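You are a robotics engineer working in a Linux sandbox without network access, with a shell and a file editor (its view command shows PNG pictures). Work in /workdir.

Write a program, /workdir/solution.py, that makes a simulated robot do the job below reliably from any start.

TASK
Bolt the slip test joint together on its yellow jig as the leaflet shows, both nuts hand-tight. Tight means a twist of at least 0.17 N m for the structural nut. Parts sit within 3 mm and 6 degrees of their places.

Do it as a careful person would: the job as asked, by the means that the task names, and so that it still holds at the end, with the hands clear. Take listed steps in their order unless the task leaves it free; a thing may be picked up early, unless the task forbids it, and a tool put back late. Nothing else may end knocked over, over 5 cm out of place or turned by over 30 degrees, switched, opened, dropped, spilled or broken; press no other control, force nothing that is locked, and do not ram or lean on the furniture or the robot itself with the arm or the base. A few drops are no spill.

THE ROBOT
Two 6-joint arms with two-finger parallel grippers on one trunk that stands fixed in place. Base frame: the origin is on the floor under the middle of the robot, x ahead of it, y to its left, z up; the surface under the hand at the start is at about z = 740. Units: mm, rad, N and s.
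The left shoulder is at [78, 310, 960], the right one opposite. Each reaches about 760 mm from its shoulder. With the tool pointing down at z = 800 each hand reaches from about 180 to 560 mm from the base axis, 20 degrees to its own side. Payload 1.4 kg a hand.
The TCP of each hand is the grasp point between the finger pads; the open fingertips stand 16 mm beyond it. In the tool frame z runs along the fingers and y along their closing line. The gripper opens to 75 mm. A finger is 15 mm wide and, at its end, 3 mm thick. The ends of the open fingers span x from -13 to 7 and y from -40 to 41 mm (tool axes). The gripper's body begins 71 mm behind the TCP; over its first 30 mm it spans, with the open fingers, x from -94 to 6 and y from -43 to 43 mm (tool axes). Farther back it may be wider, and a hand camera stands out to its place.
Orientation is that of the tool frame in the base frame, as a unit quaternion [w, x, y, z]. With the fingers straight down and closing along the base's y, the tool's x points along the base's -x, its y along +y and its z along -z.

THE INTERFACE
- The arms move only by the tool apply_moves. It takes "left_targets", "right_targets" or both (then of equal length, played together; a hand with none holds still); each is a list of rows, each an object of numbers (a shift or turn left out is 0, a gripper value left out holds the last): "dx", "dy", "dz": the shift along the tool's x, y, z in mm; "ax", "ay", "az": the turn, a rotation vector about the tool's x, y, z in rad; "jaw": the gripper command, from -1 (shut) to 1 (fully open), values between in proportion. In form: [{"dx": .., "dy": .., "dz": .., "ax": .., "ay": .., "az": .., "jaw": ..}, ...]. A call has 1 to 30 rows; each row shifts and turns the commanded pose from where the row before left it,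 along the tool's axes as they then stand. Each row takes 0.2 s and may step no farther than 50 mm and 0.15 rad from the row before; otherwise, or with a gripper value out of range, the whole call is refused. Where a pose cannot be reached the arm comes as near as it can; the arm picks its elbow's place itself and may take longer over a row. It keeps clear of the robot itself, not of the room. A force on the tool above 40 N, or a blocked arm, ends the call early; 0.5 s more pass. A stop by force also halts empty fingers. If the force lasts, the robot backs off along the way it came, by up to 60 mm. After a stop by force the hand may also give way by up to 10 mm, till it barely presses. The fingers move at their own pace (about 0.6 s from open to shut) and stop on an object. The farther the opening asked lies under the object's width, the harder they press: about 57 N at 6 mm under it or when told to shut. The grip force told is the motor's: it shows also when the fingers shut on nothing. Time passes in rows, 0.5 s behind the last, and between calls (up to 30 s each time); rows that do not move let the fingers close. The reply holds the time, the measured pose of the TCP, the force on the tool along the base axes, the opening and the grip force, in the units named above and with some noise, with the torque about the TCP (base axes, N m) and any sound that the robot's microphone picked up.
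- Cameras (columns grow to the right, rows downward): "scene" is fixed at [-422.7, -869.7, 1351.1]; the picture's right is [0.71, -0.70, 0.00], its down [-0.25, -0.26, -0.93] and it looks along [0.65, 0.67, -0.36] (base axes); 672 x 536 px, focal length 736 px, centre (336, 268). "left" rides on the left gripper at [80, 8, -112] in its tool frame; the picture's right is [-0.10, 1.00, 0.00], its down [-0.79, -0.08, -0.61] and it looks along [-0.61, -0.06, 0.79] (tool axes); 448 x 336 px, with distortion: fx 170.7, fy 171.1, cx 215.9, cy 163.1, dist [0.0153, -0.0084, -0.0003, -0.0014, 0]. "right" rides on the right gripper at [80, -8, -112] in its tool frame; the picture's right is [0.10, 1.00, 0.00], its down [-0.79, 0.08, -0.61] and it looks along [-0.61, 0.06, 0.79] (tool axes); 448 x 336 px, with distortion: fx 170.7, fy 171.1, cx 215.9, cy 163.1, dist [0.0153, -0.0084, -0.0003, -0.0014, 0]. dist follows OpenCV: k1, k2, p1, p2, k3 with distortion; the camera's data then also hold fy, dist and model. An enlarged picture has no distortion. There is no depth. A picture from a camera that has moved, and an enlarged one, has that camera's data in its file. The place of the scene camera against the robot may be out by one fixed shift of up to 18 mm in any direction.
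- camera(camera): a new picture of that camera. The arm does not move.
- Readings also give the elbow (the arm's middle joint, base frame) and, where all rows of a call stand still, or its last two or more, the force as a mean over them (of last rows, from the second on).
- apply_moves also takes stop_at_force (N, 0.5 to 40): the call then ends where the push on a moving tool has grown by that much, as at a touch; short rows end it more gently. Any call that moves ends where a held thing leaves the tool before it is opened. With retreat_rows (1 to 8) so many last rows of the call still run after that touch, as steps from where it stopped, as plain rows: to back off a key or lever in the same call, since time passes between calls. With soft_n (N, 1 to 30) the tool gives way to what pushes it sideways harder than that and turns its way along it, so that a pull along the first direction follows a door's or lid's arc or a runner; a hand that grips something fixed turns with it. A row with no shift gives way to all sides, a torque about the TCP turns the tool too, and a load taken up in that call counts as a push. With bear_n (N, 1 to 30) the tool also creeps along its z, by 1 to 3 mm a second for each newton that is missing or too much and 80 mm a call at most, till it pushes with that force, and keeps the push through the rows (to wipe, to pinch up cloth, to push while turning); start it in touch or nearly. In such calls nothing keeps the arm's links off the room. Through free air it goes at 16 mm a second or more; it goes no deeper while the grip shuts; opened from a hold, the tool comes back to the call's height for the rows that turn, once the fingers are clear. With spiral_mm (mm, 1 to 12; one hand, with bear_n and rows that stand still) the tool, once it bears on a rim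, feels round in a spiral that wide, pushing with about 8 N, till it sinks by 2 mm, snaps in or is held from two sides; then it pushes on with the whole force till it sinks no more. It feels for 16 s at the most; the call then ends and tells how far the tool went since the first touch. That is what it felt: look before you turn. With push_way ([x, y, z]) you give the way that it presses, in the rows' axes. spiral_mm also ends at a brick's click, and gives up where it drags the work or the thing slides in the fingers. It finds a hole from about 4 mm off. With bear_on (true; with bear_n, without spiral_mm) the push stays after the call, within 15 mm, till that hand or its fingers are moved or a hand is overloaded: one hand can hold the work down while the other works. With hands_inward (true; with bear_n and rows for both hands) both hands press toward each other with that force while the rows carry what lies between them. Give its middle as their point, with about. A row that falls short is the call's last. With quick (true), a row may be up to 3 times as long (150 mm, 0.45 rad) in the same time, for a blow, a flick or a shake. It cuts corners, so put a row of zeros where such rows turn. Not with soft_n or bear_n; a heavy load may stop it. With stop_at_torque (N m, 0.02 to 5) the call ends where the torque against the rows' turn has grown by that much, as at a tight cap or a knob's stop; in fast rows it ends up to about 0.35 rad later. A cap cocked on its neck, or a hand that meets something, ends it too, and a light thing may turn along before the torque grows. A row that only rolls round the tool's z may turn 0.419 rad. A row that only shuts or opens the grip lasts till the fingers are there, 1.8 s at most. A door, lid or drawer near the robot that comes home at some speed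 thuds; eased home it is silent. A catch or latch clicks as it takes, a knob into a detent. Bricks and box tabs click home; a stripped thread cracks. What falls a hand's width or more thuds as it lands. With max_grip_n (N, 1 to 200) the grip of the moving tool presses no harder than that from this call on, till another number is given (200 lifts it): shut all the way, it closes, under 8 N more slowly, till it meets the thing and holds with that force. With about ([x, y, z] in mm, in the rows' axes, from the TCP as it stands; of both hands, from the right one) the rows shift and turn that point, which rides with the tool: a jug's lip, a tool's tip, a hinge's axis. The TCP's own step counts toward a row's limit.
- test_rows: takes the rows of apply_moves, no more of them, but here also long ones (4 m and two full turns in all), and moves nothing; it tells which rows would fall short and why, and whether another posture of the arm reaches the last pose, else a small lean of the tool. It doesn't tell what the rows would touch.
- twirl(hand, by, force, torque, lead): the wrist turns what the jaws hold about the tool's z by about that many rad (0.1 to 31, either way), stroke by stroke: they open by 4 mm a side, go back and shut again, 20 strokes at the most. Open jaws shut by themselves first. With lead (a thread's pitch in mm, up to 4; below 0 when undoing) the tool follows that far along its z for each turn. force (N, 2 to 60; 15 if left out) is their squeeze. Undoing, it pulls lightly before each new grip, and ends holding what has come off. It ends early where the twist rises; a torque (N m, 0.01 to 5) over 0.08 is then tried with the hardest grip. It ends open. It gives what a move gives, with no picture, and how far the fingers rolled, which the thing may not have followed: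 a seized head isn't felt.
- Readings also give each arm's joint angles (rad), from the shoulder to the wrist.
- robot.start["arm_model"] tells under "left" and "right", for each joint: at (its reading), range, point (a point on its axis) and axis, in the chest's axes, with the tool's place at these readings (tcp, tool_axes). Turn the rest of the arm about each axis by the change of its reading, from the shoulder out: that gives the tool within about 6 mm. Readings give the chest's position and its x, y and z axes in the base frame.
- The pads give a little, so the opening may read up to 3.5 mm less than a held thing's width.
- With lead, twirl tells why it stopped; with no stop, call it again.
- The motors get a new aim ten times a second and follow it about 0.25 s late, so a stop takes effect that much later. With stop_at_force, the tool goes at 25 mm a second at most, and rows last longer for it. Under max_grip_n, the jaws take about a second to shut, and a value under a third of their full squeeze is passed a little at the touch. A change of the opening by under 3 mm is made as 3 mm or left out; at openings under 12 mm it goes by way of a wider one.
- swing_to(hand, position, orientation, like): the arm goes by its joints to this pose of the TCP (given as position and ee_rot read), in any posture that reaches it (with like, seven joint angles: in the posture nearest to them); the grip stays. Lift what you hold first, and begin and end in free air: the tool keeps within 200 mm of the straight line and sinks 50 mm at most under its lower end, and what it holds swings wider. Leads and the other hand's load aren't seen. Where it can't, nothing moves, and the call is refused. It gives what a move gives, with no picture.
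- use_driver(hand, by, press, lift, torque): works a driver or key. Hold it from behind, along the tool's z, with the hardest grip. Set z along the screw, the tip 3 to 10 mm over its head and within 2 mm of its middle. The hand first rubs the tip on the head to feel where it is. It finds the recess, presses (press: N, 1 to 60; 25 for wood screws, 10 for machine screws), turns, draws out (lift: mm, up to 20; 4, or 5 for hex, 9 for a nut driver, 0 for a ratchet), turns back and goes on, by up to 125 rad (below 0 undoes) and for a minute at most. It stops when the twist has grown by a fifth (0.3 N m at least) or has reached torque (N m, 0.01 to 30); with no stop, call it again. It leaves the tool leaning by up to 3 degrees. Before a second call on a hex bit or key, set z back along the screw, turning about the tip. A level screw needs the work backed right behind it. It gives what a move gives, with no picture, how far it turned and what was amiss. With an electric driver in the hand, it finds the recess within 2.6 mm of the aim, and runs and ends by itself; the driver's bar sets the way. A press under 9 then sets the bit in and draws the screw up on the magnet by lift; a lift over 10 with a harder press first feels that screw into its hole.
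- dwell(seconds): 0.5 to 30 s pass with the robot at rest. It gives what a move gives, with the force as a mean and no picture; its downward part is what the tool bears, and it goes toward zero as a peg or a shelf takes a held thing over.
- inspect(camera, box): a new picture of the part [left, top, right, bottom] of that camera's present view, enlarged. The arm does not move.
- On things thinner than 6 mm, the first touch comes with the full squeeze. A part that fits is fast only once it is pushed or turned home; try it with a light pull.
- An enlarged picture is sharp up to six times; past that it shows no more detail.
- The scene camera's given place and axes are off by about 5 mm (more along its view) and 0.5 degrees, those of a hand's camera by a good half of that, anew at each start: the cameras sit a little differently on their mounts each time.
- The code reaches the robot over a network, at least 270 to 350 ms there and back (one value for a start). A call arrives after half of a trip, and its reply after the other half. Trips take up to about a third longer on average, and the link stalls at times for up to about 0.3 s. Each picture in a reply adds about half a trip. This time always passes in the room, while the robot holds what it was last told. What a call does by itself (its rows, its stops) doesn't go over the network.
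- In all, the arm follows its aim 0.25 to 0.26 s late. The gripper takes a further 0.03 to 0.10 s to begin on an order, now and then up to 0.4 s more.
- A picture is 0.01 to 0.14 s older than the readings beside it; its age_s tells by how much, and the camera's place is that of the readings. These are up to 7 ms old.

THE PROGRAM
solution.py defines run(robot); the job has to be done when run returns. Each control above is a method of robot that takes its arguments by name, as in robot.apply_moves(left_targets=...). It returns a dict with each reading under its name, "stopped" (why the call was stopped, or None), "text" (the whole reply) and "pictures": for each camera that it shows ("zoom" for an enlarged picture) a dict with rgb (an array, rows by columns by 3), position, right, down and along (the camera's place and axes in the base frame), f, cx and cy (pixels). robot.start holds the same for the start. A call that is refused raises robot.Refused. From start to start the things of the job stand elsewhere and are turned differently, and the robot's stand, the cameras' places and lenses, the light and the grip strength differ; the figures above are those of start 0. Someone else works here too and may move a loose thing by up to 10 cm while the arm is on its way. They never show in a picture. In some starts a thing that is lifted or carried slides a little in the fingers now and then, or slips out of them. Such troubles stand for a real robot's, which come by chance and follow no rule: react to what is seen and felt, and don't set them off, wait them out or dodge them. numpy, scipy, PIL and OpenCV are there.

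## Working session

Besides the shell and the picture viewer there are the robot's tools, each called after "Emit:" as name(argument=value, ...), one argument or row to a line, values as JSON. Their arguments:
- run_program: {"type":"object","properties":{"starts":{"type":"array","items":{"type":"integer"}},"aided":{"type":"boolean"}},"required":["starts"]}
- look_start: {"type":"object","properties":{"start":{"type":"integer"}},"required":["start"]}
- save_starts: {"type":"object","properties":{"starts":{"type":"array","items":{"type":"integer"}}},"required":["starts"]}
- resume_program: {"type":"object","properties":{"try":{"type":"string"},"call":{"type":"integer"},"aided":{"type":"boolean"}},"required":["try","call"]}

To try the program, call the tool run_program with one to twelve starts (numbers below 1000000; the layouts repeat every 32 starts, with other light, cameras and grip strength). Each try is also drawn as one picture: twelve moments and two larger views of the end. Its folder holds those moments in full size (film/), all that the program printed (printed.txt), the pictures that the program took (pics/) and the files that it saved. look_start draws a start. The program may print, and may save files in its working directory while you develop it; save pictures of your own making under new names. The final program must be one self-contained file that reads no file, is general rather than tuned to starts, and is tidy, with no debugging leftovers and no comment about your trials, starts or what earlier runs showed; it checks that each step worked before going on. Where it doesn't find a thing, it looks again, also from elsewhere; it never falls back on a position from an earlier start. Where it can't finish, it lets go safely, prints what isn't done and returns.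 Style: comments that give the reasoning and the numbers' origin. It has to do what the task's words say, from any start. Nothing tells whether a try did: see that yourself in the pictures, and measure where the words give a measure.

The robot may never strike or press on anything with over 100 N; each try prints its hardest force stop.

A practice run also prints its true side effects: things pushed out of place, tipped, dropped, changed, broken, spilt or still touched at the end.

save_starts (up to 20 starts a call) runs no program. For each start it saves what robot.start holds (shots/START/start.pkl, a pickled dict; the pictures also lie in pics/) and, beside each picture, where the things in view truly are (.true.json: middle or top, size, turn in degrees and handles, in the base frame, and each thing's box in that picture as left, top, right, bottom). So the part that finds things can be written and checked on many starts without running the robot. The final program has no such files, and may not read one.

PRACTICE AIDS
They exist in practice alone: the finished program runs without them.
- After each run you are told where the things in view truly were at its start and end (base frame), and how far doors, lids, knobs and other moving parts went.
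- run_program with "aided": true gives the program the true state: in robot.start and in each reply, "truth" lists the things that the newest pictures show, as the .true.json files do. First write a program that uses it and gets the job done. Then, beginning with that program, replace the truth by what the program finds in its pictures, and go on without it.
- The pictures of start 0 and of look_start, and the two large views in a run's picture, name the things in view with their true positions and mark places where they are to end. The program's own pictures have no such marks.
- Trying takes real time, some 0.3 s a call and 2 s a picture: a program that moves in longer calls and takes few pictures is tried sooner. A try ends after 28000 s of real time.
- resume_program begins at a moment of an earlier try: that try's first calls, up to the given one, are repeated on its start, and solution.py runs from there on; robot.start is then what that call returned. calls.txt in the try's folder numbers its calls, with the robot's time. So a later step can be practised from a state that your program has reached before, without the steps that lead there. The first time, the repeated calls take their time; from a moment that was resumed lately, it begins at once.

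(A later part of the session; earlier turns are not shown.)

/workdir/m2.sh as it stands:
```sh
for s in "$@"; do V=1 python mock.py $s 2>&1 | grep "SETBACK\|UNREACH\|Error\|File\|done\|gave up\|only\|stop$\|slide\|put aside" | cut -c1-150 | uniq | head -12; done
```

```bash
cd /workdir && sleep 200; cat /tmp/p1.txt /tmp/p2.txt
```

```text
0: bolt722R c13.9 0/44 m0.89 >mat bolt342L c9.8 59/-39 m0.47; hook(was 168.7) c0.8 -1/48 m0.69 pull580L c5.4 -77/29 m0.68 sk[14.  0.] >mat pull400R c1.3 89/35 m1.01; cove505R c6.0 74/47 m0.42 sk[-14.   0.]; [25s]
2: bolt716R c15.1 0/39 m0.55 sk[  0. -10.] >mat bolt342L c9.7 59/-39 m0.50; hook(was 12.1) c0.8 6/47 m0.80 pull581L c4.8 -75/29 m0.66 sk[7. 0.] >mat pull400R c1.3 89/35 m1.01; cove507L c5.9 -82/50 m0.61; [25s]
24: bolt731R c14.4 0/44 m0.36 >mat bolt342L c7.2 59/-31 m0.53 >mat bolt340R c0.4 -40/19 m0.79; hook(was 99.0) c0.9 0/51 m0.74 pull588L c5.6 -75/34 m0.73 sk[14.  0.] >mat pull400R c1.3 89/29 m1.11; cove513L c6.0 -89/19 m0.71 >mat cove340R c3.0 89/35 m0.94; [25s]
1: bolt759R c7.3 5/59 m0.29 sk[4. 0.] >mat bolt400L c0.4 -80/29 m1.00; hook(was 99.0) c0.8 -2/48 m0.81 pull590L c5.1 -70/45 m0.67 sk[21.  0.]; [16s]
16: bolt793R c24.4 7/66 m0.08 sk[4. 0.] >mat bolt400R c0.4 29/29 m1.23; hook(was 99.0) c0.8 0/48 m0.90 pull586L c6.5 -75/39 m0.61 sk[14.  0.] >mat pull400R c1.5 89/40 m0.97; cove431L c5.3 -75/47 m0.54 sk[14.  0.]; [22s]
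5: bolt784R c12.5 0/65 m0.35 >mat bolt400R c0.4 30/29 m1.23; hook(was 99.0) c0.7 -2/45 m0.69 pull582L c6.6 -78/34 m0.60 sk[14.  0.] >mat pull400R c1.5 89/40 m1.03; cove427L c5.5 -77/47 m0.47 sk[14.  0.]; [23s]
27: bolt772R c11.7 9/62 m0.19 >mat bolt400L c0.4 -80/29 m1.00; pull595L c4.7 -71/40 m0.58 sk[21.  0.]; hook(was 99.0) c0.8 -2/48 m0.80 pull590L c5.5 -70/45 m0.65 sk[21.  0.]; [16s]
3: hook(was 17.7) c0.8 5/47 m0.69 pull583L c5.0 -77/34 m0.70 sk[7. 0.] >mat pull400R c1.3 89/29 m1.11; cove509L c5.9 -83/19 m0.78 >mat cove340R c3.0 89/35 m0.94; [19s]
4: hook(was 99.0) c0.8 1/48 m0.90 pull586L c6.7 -74/39 m0.59 sk[14.  0.] >mat pull400R c1.5 89/40 m0.97; cove431L c5.3 -74/47 m0.53 sk[14.  0.]; [15s]
13: hook(was 99.0) c0.7 0/45 m0.64 pull581L c5.7 -75/29 m0.62 sk[14.  0.] >mat pull400R c1.5 89/40 m1.03; cove426R c4.7 82/47 m0.60 sk[-7.  0.]; [19s]
14: hook(was 99.0) c0.8 -1/48 m0.90 pull585L c6.4 -77/39 m0.61 sk[14.  0.] >mat pull400R c1.5 89/40 m0.97; cove430L c5.3 -77/47 m0.54 sk[14.  0.]; [14s]
15: hook(was 228.4) c0.8 -1/48 m0.78 pull580L c5.4 -77/29 m0.67 sk[14.  0.] >mat pull400R c1.3 89/35 m1.07; cove505L c6.2 -83/50 m0.59 sk[7. 0.]; [17s]
17: hook(was 99.0) c0.8 4/48 m0.86 pull588L c4.8 -64/48 m0.72 sk[21.  0.]; [12s]
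18: hook(was 99.0) c0.8 -4/48 m0.90 pull585L c6.8 -73/29 m0.64 sk[21.  0.] >mat pull400R c1.5 89/40 m1.03; cove431L c5.6 -79/47 m0.45 sk[14.  0.]; [18s]
19: hook(was 99.0) c0.8 -3/47 m0.89 pull586L c6.9 -79/39 m0.63 sk[14.  0.] >mat pull400R c1.5 89/40 m0.97; cove431L c5.4 -79/47 m0.50 sk[14.  0.]; [18s]
20: bolt733R c4.7 1/50 m0.33; hook(was 99.0) c0.8 -2/48 m0.90 pull585L c6.8 -78/39 m0.62 sk[14.  0.] >mat pull400R c1.5 89/40 m0.97; cove430L c5.4 -77/47 m0.50 sk[14.  0.]; [18s]
21: hook(was 99.0) c0.8 1/48 m0.68 pull593L c5.0 -68/45 m0.77 sk[21.  0.]; [13s]
22: bolt747R c6.2 8/57 m0.49 >mat bolt400L c0.4 -80/29 m1.00; hook(was 99.0) c0.8 0/48 m0.89 pull588L c4.9 -68/48 m0.71 sk[21.  0.]; [16s]
23: hook(was 7.5) c0.4 -4/40 m1.15 pull502L c3.0 -87/29 m0.28 sk[7. 0.]; hook(was 49.2) c0.7 -4/48 m0.91 pull582L c6.0 -73/45 m0.55 sk[21.  0.]; [23s]
```

```bash
cd /workdir && sleep 60; tail -n +10 /tmp/p1.txt; tail -n +11 /tmp/p2.txt; cat mock.py; cat rec.py; cat build.py
```

```text
6: hook(was 12.9) c1.0 5/50 m0.72 pull583L c4.9 -77/34 m0.74 sk[7. 0.] >mat pull400R c1.3 89/29 m1.11; cove509L c5.9 -83/19 m0.78 >mat cove340R c3.0 89/35 m0.94; [21s]
7: hook(was 99.0) c0.7 -4/45 m0.69 pull582L c6.7 71/34 m0.59 sk[-14.   0.] >mat pull400R c1.5 30/40 m1.27; cove428L c5.4 71/47 m0.51 sk[-14.   0.]; [18s]
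8: pull586L c4.6 -75/39 m0.59 sk[21.  0.]; hook(was 183.1) c0.7 -6/45 m0.77 pull580L c5.2 -75/47 m0.60 sk[21.  0.]; [17s]
9: hook(was 33.9) c0.8 4/48 m0.90 pull583L c5.7 -78/51 m0.59 sk[7. 0.]; [13s]
10: bolt751R c6.1 0/57 m0.36 >mat bolt400R c0.4 30/29 m1.23; pull584L c5.9 -79/45 m0.54 sk[21.  0.]; hook(was 24.7) c0.6 -10/45 m0.83 pull578L c5.5 72/34 m0.57 sk[-7.  0.] >mat pull400R c1.5 30/40 m1.27; cove426L c4.5 72/47 m0.61 sk[-7.  0.]; [25s]
11: hook(was 99.0) c0.7 -5/45 m0.67 pull582L c6.2 70/34 m0.59 sk[-14.   0.] >mat pull400R c1.5 30/40 m1.27; cove429L c5.2 70/47 m0.56 sk[-14.   0.]; [17s]
25: hook(was 99.0) c0.8 -1/48 m0.73 pull589L c6.3 -77/50 m0.65 sk[14.  0.]; cove434L c4.9 -83/47 m0.46 sk[7. 0.]; [18s]
26: hook(was 99.0) c0.8 3/47 m0.90 pull586L c6.0 -72/34 m0.63 sk[14.  0.] >mat pull400R c1.5 89/40 m0.97; cove432L c4.8 -79/47 m0.47 sk[7. 0.]; [18s]
28: pull591L c4.6 -72/45 m0.64 sk[21.  0.]; hook(was 99.0) c0.8 -3/47 m0.90 pull586L c5.0 -72/47 m0.67 sk[21.  0.]; [14s]
29: hook(was 99.0) c0.7 4/45 m0.66 pull583L c5.9 -71/29 m0.60 sk[14.  0.] >mat pull400R c1.5 89/40 m1.03; cove428L c4.9 -79/47 m0.44 sk[7. 0.]; [15s]
30: hook(was 99.0) c0.8 1/48 m0.78 pull588L c6.0 -74/34 m0.65 sk[14.  0.] >mat pull400R c1.5 89/40 m0.97; cove433L c4.7 -81/47 m0.51 sk[7. 0.]; [20s]
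31: hook(was 99.0) c0.8 -3/47 m0.89 pull580L c5.6 -79/34 m0.68 sk[14.  0.] >mat pull400R c1.3 89/35 m1.07; cove505L c6.4 -92/19 m0.60 >mat cove340R c3.4 89/45 m0.94; [25s]
"""mock.py START..: runs the whole flow against a perfect robot with stubbed vision (finds Python errors, bad rows, collisions)."""
import t30
from t30 import *
import dev
G=dev.__dict__
for k in ('tru',): G[k]=lambda *a:''
G['ht']=ht;G['checkpoint']=lambda job:None;G['restore']=lambda job:None
class Refused(Exception): pass
class Mock:
    Refused=Refused
    def __init__(s,st):
        s.start=pickle.load(open('shots/%d/start.pkl'%st,'rb'));s.T={k:read_of(s.start,k) for k in('left','right')};s.w={'left':75.,'right':75.};s.t=0;s.turn={};s.calls=0;s.pics=0;s.minm=9;s.worst=(99,)
    def reply(s,stopped=None):
        r={'stopped':stopped}
        for k,T in s.T.items():
            x,y,z,w=Rotation.from_matrix(T[:3,:3]).as_quat();r.update({k+'_position':T[:3,3],k+'_ee_rot':[w,x,y,z],k+'_gripper_width':s.w[k],k+'_torque':[0,0,0],k+'_contact_force':[0,0,0]})
        return r
    def apply_moves(s,left_targets=None,right_targets=None,stop_at_torque=None,**kw):
        k='left' if left_targets else 'right';rows=left_targets or right_targets;arm=next(a for a in s.job.arms if a.side==k);assert 1<=len(rows)<=30;s.calls+=1;s.t+=.8
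        for row in rows:
            v=np.array([row[c] for c in ROW_KEYS]);assert np.isfinite(v).all()
            if np.linalg.norm(v[:3])>50 or np.linalg.norm(v[3:])>.15: raise Refused('step %s'%v)
        for row in rows:
            v=np.array([row[c] for c in ROW_KEYS]);T=s.T[k]@pose(v[:3],rotation(v[3:]));s.t+=.2
            m=arm.chain.joints(T)[1];s.minm=min(s.minm,m)
            if m<=0: print('   UNREACHABLE',k,T[:3,3],ht(T));return {**s.reply(),'out of reach':1}
            if stop_at_torque:
                b=np.sign(T[1,3]-s.job.jig.pose[1,3]);d=-yaw_of(T@inverse(s.T[k]))
                if s.turn.get(b,0)+d>6.6*2*np.pi: return s.reply('the torque rose')
                s.turn[b]=s.turn.get(b,0)+d
            s.T[k]=T
            if 'jaw' in row:
                s.w[k]=(row['jaw']+1)*37.5
                if row['jaw']==-1: s.w[k]=s.width()
        return s.reply()
def photo(arm,box=None):
    v=type('V',(),{})();v.read=arm.read;arm.robot.t+=.5;arm.robot.pics+=1;return arm.place(v)
Arm.photo=photo;Arm.find_fingers=lambda a:True;Arm.find_held=lambda a,v,c:True;Scene.measure=lambda *a:True
for st in map(int,sys.argv[1:] if __name__=='__main__' else []):
    VERB[0]=bool(os.environ.get('V'));t0=time.time()
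    R=Mock(st);job=Job(R);R.job=job;_,S,J,d=build(st)
    for t in S.things: job.scene.add(t.kind,t.pose,d)
    job.jig=job.scene.loose(JIG)[0];job.survey=lambda:None
    for k in NEEDED:
        if len(job.scene.loose(k))<NEEDED[k]: print('  only',len(job.scene.loose(k)),k.name)
    take=job.take
    def take2(m): R.width=lambda:m.grip.width-1;take(m)
    job.take=take2;job.scan=lambda *a:None
    try: job.work()
    except Setback as e: print('  gave up',e)
    job.stand_back();print(st,'done',len(job.done),'time %.0f calls %d pics %d min margin %.3f real %.0f'%(R.t,R.calls,R.pics,R.minm,time.time()-t0),flush=True)
# ---- recording wrapper (development only)
import pickle as _pk, time as _tm, traceback as _tb, os as _os
_RESUME=None
class _Rec:
    def __init__(s,robot):
        s._r=robot;s.start=robot.start;s.Refused=robot.Refused;s.t=0.;s.truth=[];s.n0=0
        if _RESUME:
            s.ck=_pk.load(open(_RESUME,'rb'));s.start=s.ck['start'];s.n0=s.ck['call']
            for p in s.start['pictures'].values(): p['rgb']=np.full((336,448,3),99,np.uint8)
        s.log=[('start',{},s._slim(s.start))]
    def _slim(s,r):
        r=dict(r)
        if 'pictures' in r: r['pictures']={k:{a:b for a,b in p.items() if a!='rgb'} for k,p in r['pictures'].items()}
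        return r
    def __getattr__(s,name):
        f=getattr(s._r,name)
        def call(**kw):
            r=f(**kw);s.log.append((name,kw,s._slim(r)));s.t=r.get('time_s',s.t)
            if r.get('pictures'): s.truth=r.get('truth',[])
            return r
        return call
_LOGF=None;_R=None
def dbg(*a):
    _LOGF.write('%3d %6.1f '%(_R.n0+len(_R.log)-1,_R.t)+' '.join(str(np.round(x,2).tolist()) if isinstance(x,(np.ndarray,float)) else str(x) for x in a)+'\n');_LOGF.flush()
def deg6(v): return np.round(np.asarray(v)/[1,1,1,DEG,DEG,DEG],1)
def chi(r): H,P,s,C=r.lesson;return float(np.sqrt(s@np.linalg.solve(P,s)))
def tru(kind,arm):
    c=[t for t in _R.truth if kind.name in t['name'] and 'board' not in t['name'] and 'centre' in t]
    if not c: return ''
    t=min(c,key=lambda t:np.linalg.norm(t['centre']-arm.pose[:3,3]));return 'TRUE %s y%s t%s'%([int(v) for v in t['centre']],int(t['yaw']),t.get('tilt'))
_run=run
def run(robot):
    global _LOGF,_R
    _LOGF=open('dbg.txt','w');_R=_Rec(robot);t=_tm.time();c=_tm.process_time()
    try: _run(_R)
    finally:
        dbg('end; real %.0f s, cpu %.0f s'%(_tm.time()-t,_tm.process_time()-c));_pk.dump(_R.log,open('rec.pkl','wb'))
def ht(T): return '%d/%d'%(np.degrees(np.arctan2(-T[0,1],T[1,1])),-np.degrees(np.arcsin(T[2,0])))
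_KINDS={k.name:k for k in (JIG,TRAY,RACK,TUB,LEAFLET,BOLT,WASHER,NUT,COVER,PULL)}
def checkpoint(job):
    S=job.scene;al=S.things+S.spares;ix=lambda t:None if t is None else al.index(t);n=_R.n0+len(_R.log)-1
    d=dict(mean=S.belief.mean,cov=np.float64(S.belief.covariance),n=len(S.things),things=[(t.kind.name,t.block,t.origin,ix(t.base)) for t in al],call=n,
           fitted={SEATS.index(s):ix(t) for s,t in job.fitted.items()},out=job.out and job.out.side,jig=ix(job.jig),
           arms=[{k:v for k,v in a.__dict__.items() if k not in('robot','belief','chain','wide','held')} for a in job.arms],start=_R.log[0][2])
    dbg('CHECKPOINT',len(job.fitted))
    if len(job.fitted) in (0,5,10): _pk.dump(d,open('ck%d.pkl'%len(job.fitted),'wb'))
def restore(job):
    if not _RESUME: return
    d=_R.ck;S=job.scene;al=[Thing(S.belief) for _ in d['things']];S.belief.mean,S.belief.covariance=d['mean'],d['cov']
    for t,(k,b,o,base) in zip(al,d['things']): t.kind,t.block,t.origin,t.base=_KINDS[k],b,o,None if base is None else al[base]
    S.things,S.spares=al[:d['n']],al[d['n']:];job.fitted={SEATS[k]:al[v] for k,v in d['fitted'].items()};job.jig=al[d['jig']]
    for a,v in zip(job.arms,d['arms']): a.__dict__.update(v)
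    job.out=next((a for a in job.arms if a.side==d['out']),None);job.checked=list(job.arms);job.survey=lambda:None
"""build.py [tail.py ...]: solution.py = src/*.py (+ debugging tails). Lines ending in #dbg are kept only with tails."""
import glob,sys
text=''.join(open(f).read() for f in sorted(glob.glob('/workdir/src/[a-z]_*.py')))
if len(sys.argv)==1: text=''.join(l for l in text.splitlines(True) if not l.rstrip().endswith('#dbg'))
for f in sys.argv[1:]: text+='\n\n'+open(f).read()
compile(text,'solution.py','exec')
open('/workdir/solution.py','w').write(text);print(text.count('\n'),'lines')
```

```bash
cd /workdir && export OMP_NUM_THREADS=1 OPENBLAS_NUM_THREADS=1 && (bash m2.sh 0 3 > /tmp/m1.txt 2>&1 &) ; bash m2.sh 16 1 > /tmp/m2.txt 2>&1; sleep 20; cat /tmp/m1.txt /tmp/m2.txt; tail -n 1 /tmp/p1.txt
```

```text
take bolt [721.83, -269.0, 750.34] right cost 13.95 ht 0/44 skew [0.0, 0.0] stop
slide [665.0, 182.0, 763.0] cost 0.83 -1/48 85
take pull plate [580.01, 183.48, 763.0] left cost 5.4 ht -77/29 skew [14.0, 0.0] stop
0 done 12 time 1023 calls 362 pics 209 min margin 0.080 real 96
slide [668.0, 209.0, 763.0] cost 0.83 5/47 85
take pull plate [583.47, 200.12, 763.0] left cost 4.95 ht -77/34 skew [7.0, 0.0] stop
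take cover plate [509.0, 191.0, 761.0] left cost 5.93 ht -83/19 skew [0.0, 0.0] stop
3 done 12 time 1023 calls 364 pics 209 min margin 0.083 real 96
take bolt [793.0, -226.0, 767.65] right cost 24.42 ht 7/66 skew [4.0, 0.0] stop
slide [671.0, 275.0, 763.0] cost 0.75 0/48 125
take pull plate [546.0, 275.0, 763.0] left cost 4.98 ht -82/19 skew [7.0, 0.0] stop
16 done 12 time 1036 calls 366 pics 212 min margin 0.084 real 96
take bolt [759.0, -212.0, 767.65] right cost 7.31 ht 5/59 skew [4.0, 0.0] stop
slide [675.0, 289.0, 763.0] cost 0.78 -2/48 125
1 done 12 time 1040 calls 362 pics 207 min margin 0.090 real 94
12: pull600L c4.8 -69/45 m0.68 sk[21.  0.]; hook(was 99.0) c0.9 0/48 m0.60 pull595L c5.0 -68/48 m0.69 sk[21.  0.]; [15s]
```

```bash
cd /workdir && cat src/a_geom.py src/c_vision.py
```

```text
from functools import cache
from itertools import cycle

import cv2
import numpy as np
from scipy.linalg import block_diag
from scipy.spatial import ConvexHull
from scipy.spatial.transform import Rotation, Slerp

# ---------------------------------------------------------------------------
# Rigid motions. A pose is a 4 x 4 matrix, lengths are mm, angles rad.
# ---------------------------------------------------------------------------

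DEG = np.pi / 180
UP = np.array([0.0, 0.0, 1.0])


def unit(v):
    v = np.asarray(v, float)
    return v / np.maximum(np.linalg.norm(v, axis=-1, keepdims=True), 1e-9)


def rotation(vector):
    return Rotation.from_rotvec(vector).as_matrix()


def rotvec(matrix):
    return Rotation.from_matrix(matrix[:3, :3]).as_rotvec()


def pose(place=(0, 0, 0), turn=None):
    """The pose at a place; the turn is a matrix, or an angle about the vertical."""
    T = np.eye(4)
    T[:3, 3] = place
    if turn is not None:
        T[:3, :3] = turn if np.ndim(turn) else rotation(UP * turn)
    return T


def inverse(T):
    return pose(-T[:3, :3].T @ T[:3, 3], T[:3, :3].T)


def apply(T, points):
    return np.asarray(points, float) @ T[:3, :3].T + T[:3, 3]


def shifted(T, shift):
    return pose(T[:3, 3] + shift, T[:3, :3])


def twist(step, pivot):
    """The motion that turns by step[3:] about the pivot and then shifts by step[:3]."""
    R = rotation(step[3:])
    return pose(pivot + step[:3] - R @ pivot, R)


def untwist(T, pivot):
    return np.r_[apply(T, pivot) - pivot, rotvec(T)]


def yaw_of(T):
    return np.arctan2(T[1, 0] - T[0, 1], T[0, 0] + T[1, 1])


def lean_of(T):
    return np.arccos(np.clip(T[2, 2], -1, 1))


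def wrap(angle, period=2 * np.pi):
    return (angle + period / 2) % period - period / 2


def spread(*sigmas):
    """A covariance from three shifts (mm) and three turns (degrees)."""
    return np.diag((np.array(sigmas, float) * [1, 1, 1, DEG, DEG, DEG]) ** 2 + 1e-12)


# ---------------------------------------------------------------------------
# Shapes: edges to look for in pictures, and convex solids that hide them.
# ---------------------------------------------------------------------------

def rectangle(length, width, x=0.0, y=0.0):
    return np.array([(1, 1), (-1, 1), (-1, -1), (1, -1)]) * [length / 2, width / 2] + [x, y]


def polygon(sides, across_flats, x=0.0, y=0.0):
    """A regular polygon with a corner on the x axis."""
    angle = np.arange(sides) * 2 * np.pi / sides
    radius = across_flats / 2 / np.cos(np.pi / sides)
    return np.c_[np.cos(angle), np.sin(angle)] * radius + [x, y]


def upright(outline, low, high):
    return np.vstack([np.c_[outline, np.full(len(outline), z)] for z in (low, high)])


def faces_of(corners):
    """The planes (n, d) of a convex body: n . p + d < 0 inside."""
    return np.unique(ConvexHull(corners).equations.round(6), axis=0)


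class Shape:
    """Edge samples and solids in a thing's own frame.

    An edge sample is a row of: point, tangent, the normals of the two faces that meet
    there, the radius of its rounding, and its length. A rod's flank has no faces; its
    first normal is zero and its second one holds +1 or -1 for the side.
    """

    def __init__(self, step=1.0):
        self.step = step
        self.edges = np.zeros((0, 14))
        self.solids = []
        self.bores = None  # the rims of its holes, as a shape of their own

    def add_edges(self, points, tangent, first, second, rounding, length):
        columns = [np.broadcast_to(v, points.shape) for v in (points, tangent, first, second)]
        columns.append(np.broadcast_to([rounding, length], (len(points), 2)))
        self.edges = np.vstack([self.edges, np.hstack(columns)])

    def line(self, a, b, first, second, rounding=0.0):
        a, b = np.array(a, float), np.array(b, float)
        length = np.linalg.norm(b - a)
        count = max(1, int(length / self.step))
        points = a + np.outer((np.arange(count) + 0.5) / count, b - a)
        if np.any(first):
            first, second = unit(first), unit(second)
            points -= rounding * (first + second) / (1 + first @ second)
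        self.add_edges(points, unit(b - a), first, second, rounding, length / count)

    def circle(self, x, y, z, diameter, first, second):
        """A level circle; the two faces' normals are given as (outward, upward)."""
        count = int(np.pi * diameter / self.step)
        angle = np.arange(count) * 2 * np.pi / count
        out = np.c_[np.cos(angle), np.sin(angle), 0 * angle]
        normals = [unit(out * n[0] + UP * n[1]) for n in (first, second)]
        self.add_edges(out * diameter / 2 + [x, y, z], np.cross(UP, out), *normals, 0.0,
                       np.pi * diameter / count)

    def rim(self, outline, z, first, second, rounding=0.0):
        """A level polygon; the normals as for a circle."""
        for a, b in zip(outline, np.roll(outline, -1, 0)):
            out = unit([b[1] - a[1], a[0] - b[0], 0])
            self.line([*a, z], [*b, z], out * first[0] + UP * first[1],
                      out * second[0] + UP * second[1], rounding)

    def posts(self, outline, low, high, rounding=0.0, sign=1):
        """The upright edges of a prism, or with sign -1 of a hole."""
        sides = np.roll(outline, -1, 0) - outline
        out = sign * unit(np.c_[sides[:, 1], -sides[:, 0], 0 * sides[:, 0]])
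        for i, corner in enumerate(outline):
            self.line([*corner, low], [*corner, high], out[i - 1], out[i], rounding)

    def solid(self, corners, holes=(), skin=0.25):
        """A body that hides what is behind it. It is shrunk so as not to hide its own edges."""
        thinner = np.array([0, 0, 0, skin])
        self.solids.append((np.array(corners, float), faces_of(corners) + thinner,
                            [faces_of(hole) - thinner for hole in holes]))

    def prism(self, outline, low, high, rounding=0.0, holes=()):
        self.rim(outline, high, (1, 0), (0, 1), rounding)
        self.rim(outline, low, (1, 0), (0, -1), rounding)
        self.posts(outline, low + rounding, high - rounding, rounding)
        self.solid(upright(outline, low, high), holes, 0.25 + 0.5 * rounding)

    def ridge(self, points, faces, rounding):
        """A chain of edges; faces gives for each of them a third point on either face."""
        for a, b, (c, d) in zip(points, points[1:], faces):
            normals = [np.cross(b - a, own - a) for own in (c, d)]
            normals = [-n * np.sign(n @ (other - a)) for n, other in zip(normals, (d, c))]
            self.line(a, b, *normals, rounding)

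    def flanks(self, x, y, diameter, low, high):
        for side in (1, -1):
            self.line([x, y, low], [x, y, high], np.zeros(3), np.full(3, side), diameter / 2)

    def rod(self, x, y, diameter, low, high, holes=()):
        self.circle(x, y, high, diameter, (1, 0), (0, 1))
        self.circle(x, y, low, diameter, (1, 0), (0, -1))
        self.flanks(x, y, diameter, low, high)
        self.solid(upright(polygon(16, diameter * 0.98, x, y), low, high), holes)

    def bore(self, x, y, diameter, low, high):
        """Adds a hole's rims, and returns the hole for the solid that has it."""
        self.bores = self.bores or Shape(self.step)
        for shape in (self, self.bores):
            shape.circle(x, y, high, diameter, (-1, 0), (0, 1))
            shape.circle(x, y, low, diameter, (-1, 0), (0, -1))
        return upright(polygon(16, diameter, x, y), low - 1, high + 1)

    def outline(self, eye):
        """The indices and points of the edge samples that face an eye."""
        P, T, A, B = (self.edges[:, i:i + 3] for i in (0, 3, 6, 9))
        rounding = self.edges[:, 12:13]
        sight = eye - P
        # A face that is seen edge on doesn't count, or all its edges would fit one line in the picture.
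        first, second = (A * sight).sum(1) > 1, (B * sight).sum(1) > 1
        flank = ~A.any(1)
        across = np.cross(T, sight)
        distance = np.linalg.norm(across, axis=1, keepdims=True) + 1e-9
        across /= distance
        side = np.where(flank, B[:, 0], np.sign((across * (A + B)).sum(1)))[:, None]
        # A rounded edge shows where the line of sight grazes it, or else at its middle.
        sine = np.minimum(rounding / distance, 0.9)
        grazing = side * across * np.sqrt(1 - sine ** 2) + np.cross(across, T) * sine
        crease = (first & second & ~flank)[:, None]
        points = P + rounding * np.where(crease, unit(A + B), grazing)
        index = np.flatnonzero(first | second | flank)
        return index, points[index]

    def contains(self, points, depth=0.0):
        """Which of the points lie at least so deep in this shape."""
        inside = np.zeros(len(points), bool)
        for _, faces, holes in self.solids:
            here = (points @ faces[:, :3].T + faces[:, 3]).max(1) < -depth
            for hole in holes:
                here &= (points @ hole[:, :3].T + hole[:, 3]).max(1) > depth
            inside |= here
        return inside

    def hides(self, eye, points):
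        """Which of the points lie behind or in this shape, seen from the eye."""
        rays = points - eye
        lengths = np.linalg.norm(rays, axis=1)
        hidden = np.zeros(len(points), bool)
        for corners, faces, holes in self.solids:
            middle = corners.mean(0)
            radius = np.linalg.norm(corners - middle, axis=1).max() + 4
            along = np.clip(rays @ (middle - eye) / lengths, 0, lengths)
            near = np.linalg.norm(eye + rays * (along / lengths)[:, None] - middle, axis=1) < radius
            near = np.flatnonzero(near & ~hidden)
            if len(near):
                enter, leave = pierce(faces, eye, rays[near])
                hit = enter < leave
                for hole in holes:
                    first, last = pierce(hole, eye, rays[near])
                    hit &= (first > enter) | (last < leave)
                hidden[near] = hit
        return hidden


def pierce(faces, eye, rays):
    """The stretch of each ray, from 0 to 1, that runs inside a convex body."""
    slope = rays @ faces[:, :3].T
    slope[np.abs(slope) < 1e-9] = 1e-9
    meet = -(faces[:, :3] @ eye + faces[:, 3]) / slope
    return (np.maximum(np.where(slope < 0, meet, -np.inf).max(1), 0),
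            np.minimum(np.where(slope > 0, meet, np.inf).min(1), 1))

# ---------------------------------------------------------------------------
# Pictures, and fitting shapes to their edges.
# ---------------------------------------------------------------------------

BINS = 8  # edge directions that are told apart in the coarse search
# Shares of a shape's edges that must show: to follow a thing, and to believe in a new one.
GOOD_FIT, SURE_FIT = 0.45, 0.6


class View:
    """A picture without distortion, with its camera's pose as the arm reads it."""

    def __init__(self, picture):
        axes = np.column_stack([picture[key] for key in ("right", "down", "along")])
        self.camera = pose(picture["position"], Rotation.from_matrix(axes).as_matrix())
        self.focal = np.array([picture["f"], picture.get("fy", picture["f"])], float)
        self.centre = np.array([picture["cx"], picture["cy"]], float) - 0.5
        rgb = np.ascontiguousarray(picture["rgb"], np.uint8)
        self.size = np.array(rgb.shape[1::-1])
        valid = np.ones(rgb.shape[:2], np.uint8)
        if "dist" in picture:
            K = np.array([[self.focal[0], 0, self.centre[0]], [0, self.focal[1], self.centre[1]], [0, 0, 1]])
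            maps = cv2.initUndistortRectifyMap(K, np.array(picture["dist"], float), None, K,
                                               tuple(map(int, self.size)), cv2.CV_32FC1)
            rgb = cv2.remap(rgb, *maps, cv2.INTER_CUBIC, borderMode=cv2.BORDER_REPLICATE)
            valid = cv2.remap(valid, *maps, cv2.INTER_NEAREST)
        else:
            # An enlarged picture is padded with black where the box has other proportions.
            valid[~rgb.any((1, 2))] = 0
            valid[:, ~rgb.any((0, 2))] = 0
        self.valid = cv2.erode(valid, np.ones((9, 9), np.uint8), borderValue=0) > 0
        self.rgb = rgb
        # The power lifts the faint edges on black parts toward those on bright ones.
        tone = cv2.GaussianBlur(255 * (rgb.astype(np.float32) / 255 + 0.03) ** 0.7, (0, 0), 0.7)
        self.slopes = [cv2.Scharr(tone, cv2.CV_32F, *order, scale=1 / 32) for order in ((1, 0), (0, 1))]
        steep = np.sqrt((self.slopes[0] ** 2 + self.slopes[1] ** 2).mean(2))
        # Most of a picture is flat, so its gentler slopes tell the grain.
        self.faint = 0.7 + 2.2 * np.percentile(steep[self.valid], 35)
        self.gaps, self.evidence = None, {}

    def pixels(self, points):
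        """Pixel places and depths of points in the base frame."""
        local = (points - self.camera[:3, 3]) @ self.camera[:3, :3]
        depth = np.maximum(local[..., 2:], 1e-3)
        return local[..., :2] / depth * self.focal + self.centre, local[..., 2]

    def rays(self, pixels):
        flat = (np.asarray(pixels, float) - self.centre) / self.focal
        return np.concatenate([flat, np.ones(flat.shape[:-1] + (1,))], -1) @ self.camera[:3, :3].T

    def cells(self, pixels):
        """Row and column of the nearest pixel, and whether that is a part of the picture."""
        column = np.clip(pixels[..., 0] + 0.5, 0, self.size[0] - 1).astype(int)
        row = np.clip(pixels[..., 1] + 0.5, 0, self.size[1] - 1).astype(int)
        return row, column, self.valid[row, column]

    def share(self, mask, points):
        """The share of some points that fall on a mask's pixels."""
        row, column, valid = self.cells(self.pixels(points)[0])
        return (mask[row, column] & valid).mean(-1)

    def edge_gaps(self):
        """For each direction and pixel, how far off the next edge of that direction is."""
        if self.gaps is None:
            gx, gy = self.slopes
            xx, yy, xy = (gx * gx).mean(2), (gy * gy).mean(2), (gx * gy).mean(2)
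            angle = 0.5 * np.arctan2(2 * xy, xx - yy)
            steep = np.sqrt(xx + yy)
            dx, dy = (np.int16(30 * steep * part) for part in (np.cos(angle), np.sin(angle)))
            edges = (cv2.Canny(dx, dy, 30 * self.faint, 60 * self.faint, L2gradient=True) > 0) & self.valid
            self.gaps = np.array([
                cv2.distanceTransform(np.uint8(~(edges & (np.abs(wrap(angle - k * np.pi / BINS, np.pi)) < 0.36))),
                                      cv2.DIST_L2, 3) for k in range(BINS)])
        return self.gaps

    def edge_evidence(self, blur):
        """Nearness to an edge of each direction, less what is usual round there: clutter counts nothing."""
        blur = round(2 * blur) / 2
        if blur not in self.evidence:
            near = np.exp(-0.5 * np.minimum(self.edge_gaps() / blur, 9) ** 2)
            usual = np.array([cv2.blur(layer, (int(20 * blur),) * 2) for layer in near])
            self.evidence[blur] = np.float32((near - usual) * self.valid)
        return self.evidence[blur]

    def edges_across(self, pixels, normals, reach):
        """Places (px along each normal) and strengths of the edges within reach of some pixels."""
        steps = np.arange(-np.ceil(reach) - 1, np.ceil(reach) + 1.1, 0.5)
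        tangents = normals[:, ::-1] * [-1, 1]
        gx = gy = 0
        for aside in (-1.0, 1.0):
            where = np.float32((pixels + aside * tangents)[:, None] + steps[:, None] * normals[:, None])
            gx, gy = (total + cv2.remap(slope, where, None, cv2.INTER_CUBIC, borderMode=cv2.BORDER_REPLICATE) / 2
                      for total, slope in zip((gx, gy), self.slopes))
        across = ((gx * normals[:, :1, None] + gy * normals[:, 1:, None]) ** 2).mean(2)
        steep = np.sqrt(across)
        before, here, after = steep[:, :-2], steep[:, 1:-1], steep[:, 2:]
        peak = (here > before) & (here >= after)
        places = steps[1:-1] + peak * 0.25 * (before - after) / np.minimum(before - 2 * here + after, -1e-6)
        aligned = (across / ((gx ** 2 + gy ** 2).mean(2) + 1e-6))[:, 1:-1]
        return places, peak * here * aligned ** 4


class Contour:
    """Those edge samples of some placed shapes that a view can see, a few pixels apart."""

    def __init__(self, view, bodies, cover=(), limit=700):
        self.view = view
        eye = view.camera[:3, 3]
        parts = []
        for shape, T in bodies:
            index, points = shape.outline(apply(inverse(T), eye))
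            along = shape.edges[index, 3:6] * shape.edges[index, 13:]
            parts.append(np.c_[apply(T, points), along @ T[:3, :3].T])
        rows = np.vstack(parts)
        pixels, depth = view.pixels(rows[:, :3])
        inside = view.cells(pixels)[2] & (depth > 15)
        rows, pixels = rows[inside], pixels[inside]
        lengths = np.linalg.norm(view.pixels(rows[:, :3] + rows[:, 3:6])[0] - pixels, axis=1)
        spacing = max(2.5, lengths.sum() / limit)
        chosen = np.diff(np.cumsum(np.minimum(lengths / spacing, 1)) // 1, prepend=0) > 0
        rows = rows[chosen]
        for shape, T in list(cover) + list(bodies):
            back = inverse(T)
            rows = rows[~shape.hides(apply(back, eye), apply(back, rows[:, :3]))]
        self.points, self.along = rows[:, :3], rows[:, 3:]
        pixels = view.pixels(self.points)[0]
        self.normals = unit(view.pixels(self.points + self.along)[0] - pixels)[:, ::-1] * [1, -1]

    def __len__(self):
        return len(self.points)

    def coarse_scores(self, turns, shifts, blur):
        """For many trial motions, how many samples then lie within about blur px of a fitting edge."""
        gaps = self.view.edge_gaps()
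        points = self.points @ turns.transpose(0, 2, 1) + shifts[:, None]
        pixels = self.view.pixels(points)[0]
        along = self.view.pixels(points + self.along @ turns.transpose(0, 2, 1))[0] - pixels
        direction = np.round(np.arctan2(-along[..., 0], along[..., 1]) * BINS / np.pi).astype(int) % BINS
        row, column, valid = self.view.cells(pixels)
        return np.where(valid, np.exp(-0.5 * np.minimum(gaps[direction, row, column] / blur, 9) ** 2), 0.25).sum(1)

    def shift_scores(self, shifts, blur):
        """For many shifts, the mean evidence of edges under the samples."""
        direction = np.round(np.arctan2(self.normals[:, 1], self.normals[:, 0]) * BINS / np.pi).astype(int) % BINS
        row, column, _ = self.view.cells(self.view.pixels(self.points + shifts[:, None])[0])
        return self.view.edge_evidence(blur)[direction, row, column].mean(1)

    def pull(self, motion, pivot, blur):
        """How each sample's pixel moves with the pose, how far off its edge is, and the trust in that."""
        view = self.view
        points = apply(motion, self.points)
        pixels, depth = view.pixels(points)
        places, strength = view.edges_across(pixels, self.normals, 2.5 * blur + 0.5)
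        near = np.exp(-0.5 * (places / blur) ** 2)
        clear = strength ** 2 / (strength ** 2 + view.faint ** 2)
        share = near * clear * np.sqrt(strength)
        best = (np.arange(len(places)), share.argmax(1))
        # Beside a far stronger edge, a weak one is mostly the halo that sharpening leaves.
        trust = (near * clear)[best] * np.minimum(1, 3 * strength[best] / (strength.max(1) + 1e-6))
        flat = (pixels - view.centre) / view.focal
        scaled = self.normals * view.focal
        by_shift = (np.c_[scaled, -(scaled * flat).sum(1)] / depth[:, None]) @ view.camera[:3, :3].T
        return np.c_[by_shift, np.cross(points - pivot, by_shift)], places[best], trust * view.cells(pixels)[2]


class Fit:
    """The motion that lays shapes on their edges, its covariance, and how well they then fit."""

    def __init__(self, motion, covariance, trust, surprise):
        self.motion, self.covariance = motion, covariance
        self.count = len(trust)
        self.quality = trust.mean() if self.count >= 8 else 0.0
        self.merit = self.quality - 0.004 * surprise
        # Of two poses of one thing, that which explains more edges is better, even if some of them are faint.
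        self.evidence = self.count * (self.quality - 0.35)


def moved(bodies, motion):
    return [(shape, motion @ T) for shape, T in bodies]


def hunt(views, bodies, cover, pivot, prior, tries=500):
    """A few promising motions within the prior, by random search that narrows round the best."""
    random = np.random.default_rng(0)
    contours = [c for c in (Contour(view, bodies, cover, 260) for view in views) if len(c)]
    if not contours:
        return []
    root = np.linalg.cholesky(prior)
    J = np.vstack([c.pull(np.eye(4), pivot, 0.5)[0] for c in contours]) @ root
    scatter = np.sqrt((J ** 2).sum(1).mean())
    if scatter < 1.5:
        return []
    count = sum(map(len, contours))
    # Directions that hardly show in the pictures may be searched in longer steps.
    values, vectors = np.linalg.eigh(J.T @ J / len(J))
    trials = random.normal(size=(3 * tries, 6)) * 1.3
    for blur in np.geomspace(max(scatter / 3, 1.5), 1.2, 5):
        steps = trials @ root.T
        turns = rotation(steps[:, 3:])
        shifts = pivot + steps[:, :3] - turns @ pivot
        score = sum(c.coarse_scores(turns, shifts, blur) for c in contours) / count
        score -= 0.004 * (trials ** 2).sum(1)
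        best = []
        for i in np.argsort(-score)[:120]:
            if all(np.sqrt((((trials[i] - b) @ vectors) ** 2) @ values) > blur for b in best):
                best.append(trials[i])
                if len(best) == 8:
                    break
        stride = np.minimum(0.5 * blur / np.sqrt(np.maximum(values, 1e-9)), 0.6)
        children = np.repeat(best, tries // len(best), 0)
        trials = np.vstack([best, children + random.normal(size=children.shape) * stride @ vectors.T])
    return [twist(root @ b, pivot) for b in best[:3]]


def settle(views, bodies, cover, pivot, prior, motion, blurs):
    """Gauss-Newton on the distances to the nearest edges, within an ever narrower band."""
    stiffness = np.linalg.inv(prior)
    information, trust = stiffness, np.zeros(0)
    for band in blurs:
        contours = [c for c in (Contour(view, moved(bodies, motion), cover) for view in views) if len(c)]
        if not contours:
            break
        extra = np.eye(4)
        for blur in band:
            centre = apply(extra @ motion, pivot)
            J, off, trust = map(np.concatenate, zip(*(c.pull(extra, centre, blur) for c in contours)))
            # Neighbouring samples err together, so each counts as if good to 1.5 px only.
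            weight = trust / max(1.5, blur) ** 2
            information = J.T @ (J * weight[:, None]) + stiffness
            step = np.linalg.solve(information, J.T @ (weight * off) - stiffness @ untwist(extra @ motion, pivot))
            extra = twist(step, centre) @ extra
        motion = extra @ motion
    step = untwist(motion, pivot)
    return Fit(motion, np.linalg.inv(information), trust, step @ stiffness @ step)


def fit(views, bodies, cover, pivot, prior):
    """Moves the bodies together, about the pivot and within the prior, onto their edges."""
    starts = [np.eye(4)] + hunt(views, bodies, cover, pivot, prior)
    rough = max((settle(views, bodies, cover, pivot, prior, motion, [(3, 2.5, 2, 1.5), (1.2,)]) for motion in starts),
                key=lambda result: result.evidence + result.count * (result.merit - result.quality))
    return settle(views, bodies, cover, pivot, prior, rough.motion, [(1.5, 1.2, 1.0, 1.0)])
```

```bash
cd /workdir && python build.py rec.py && rm -rf src_v5 && cp -r src src_v5
```

```text
2319 lines
```

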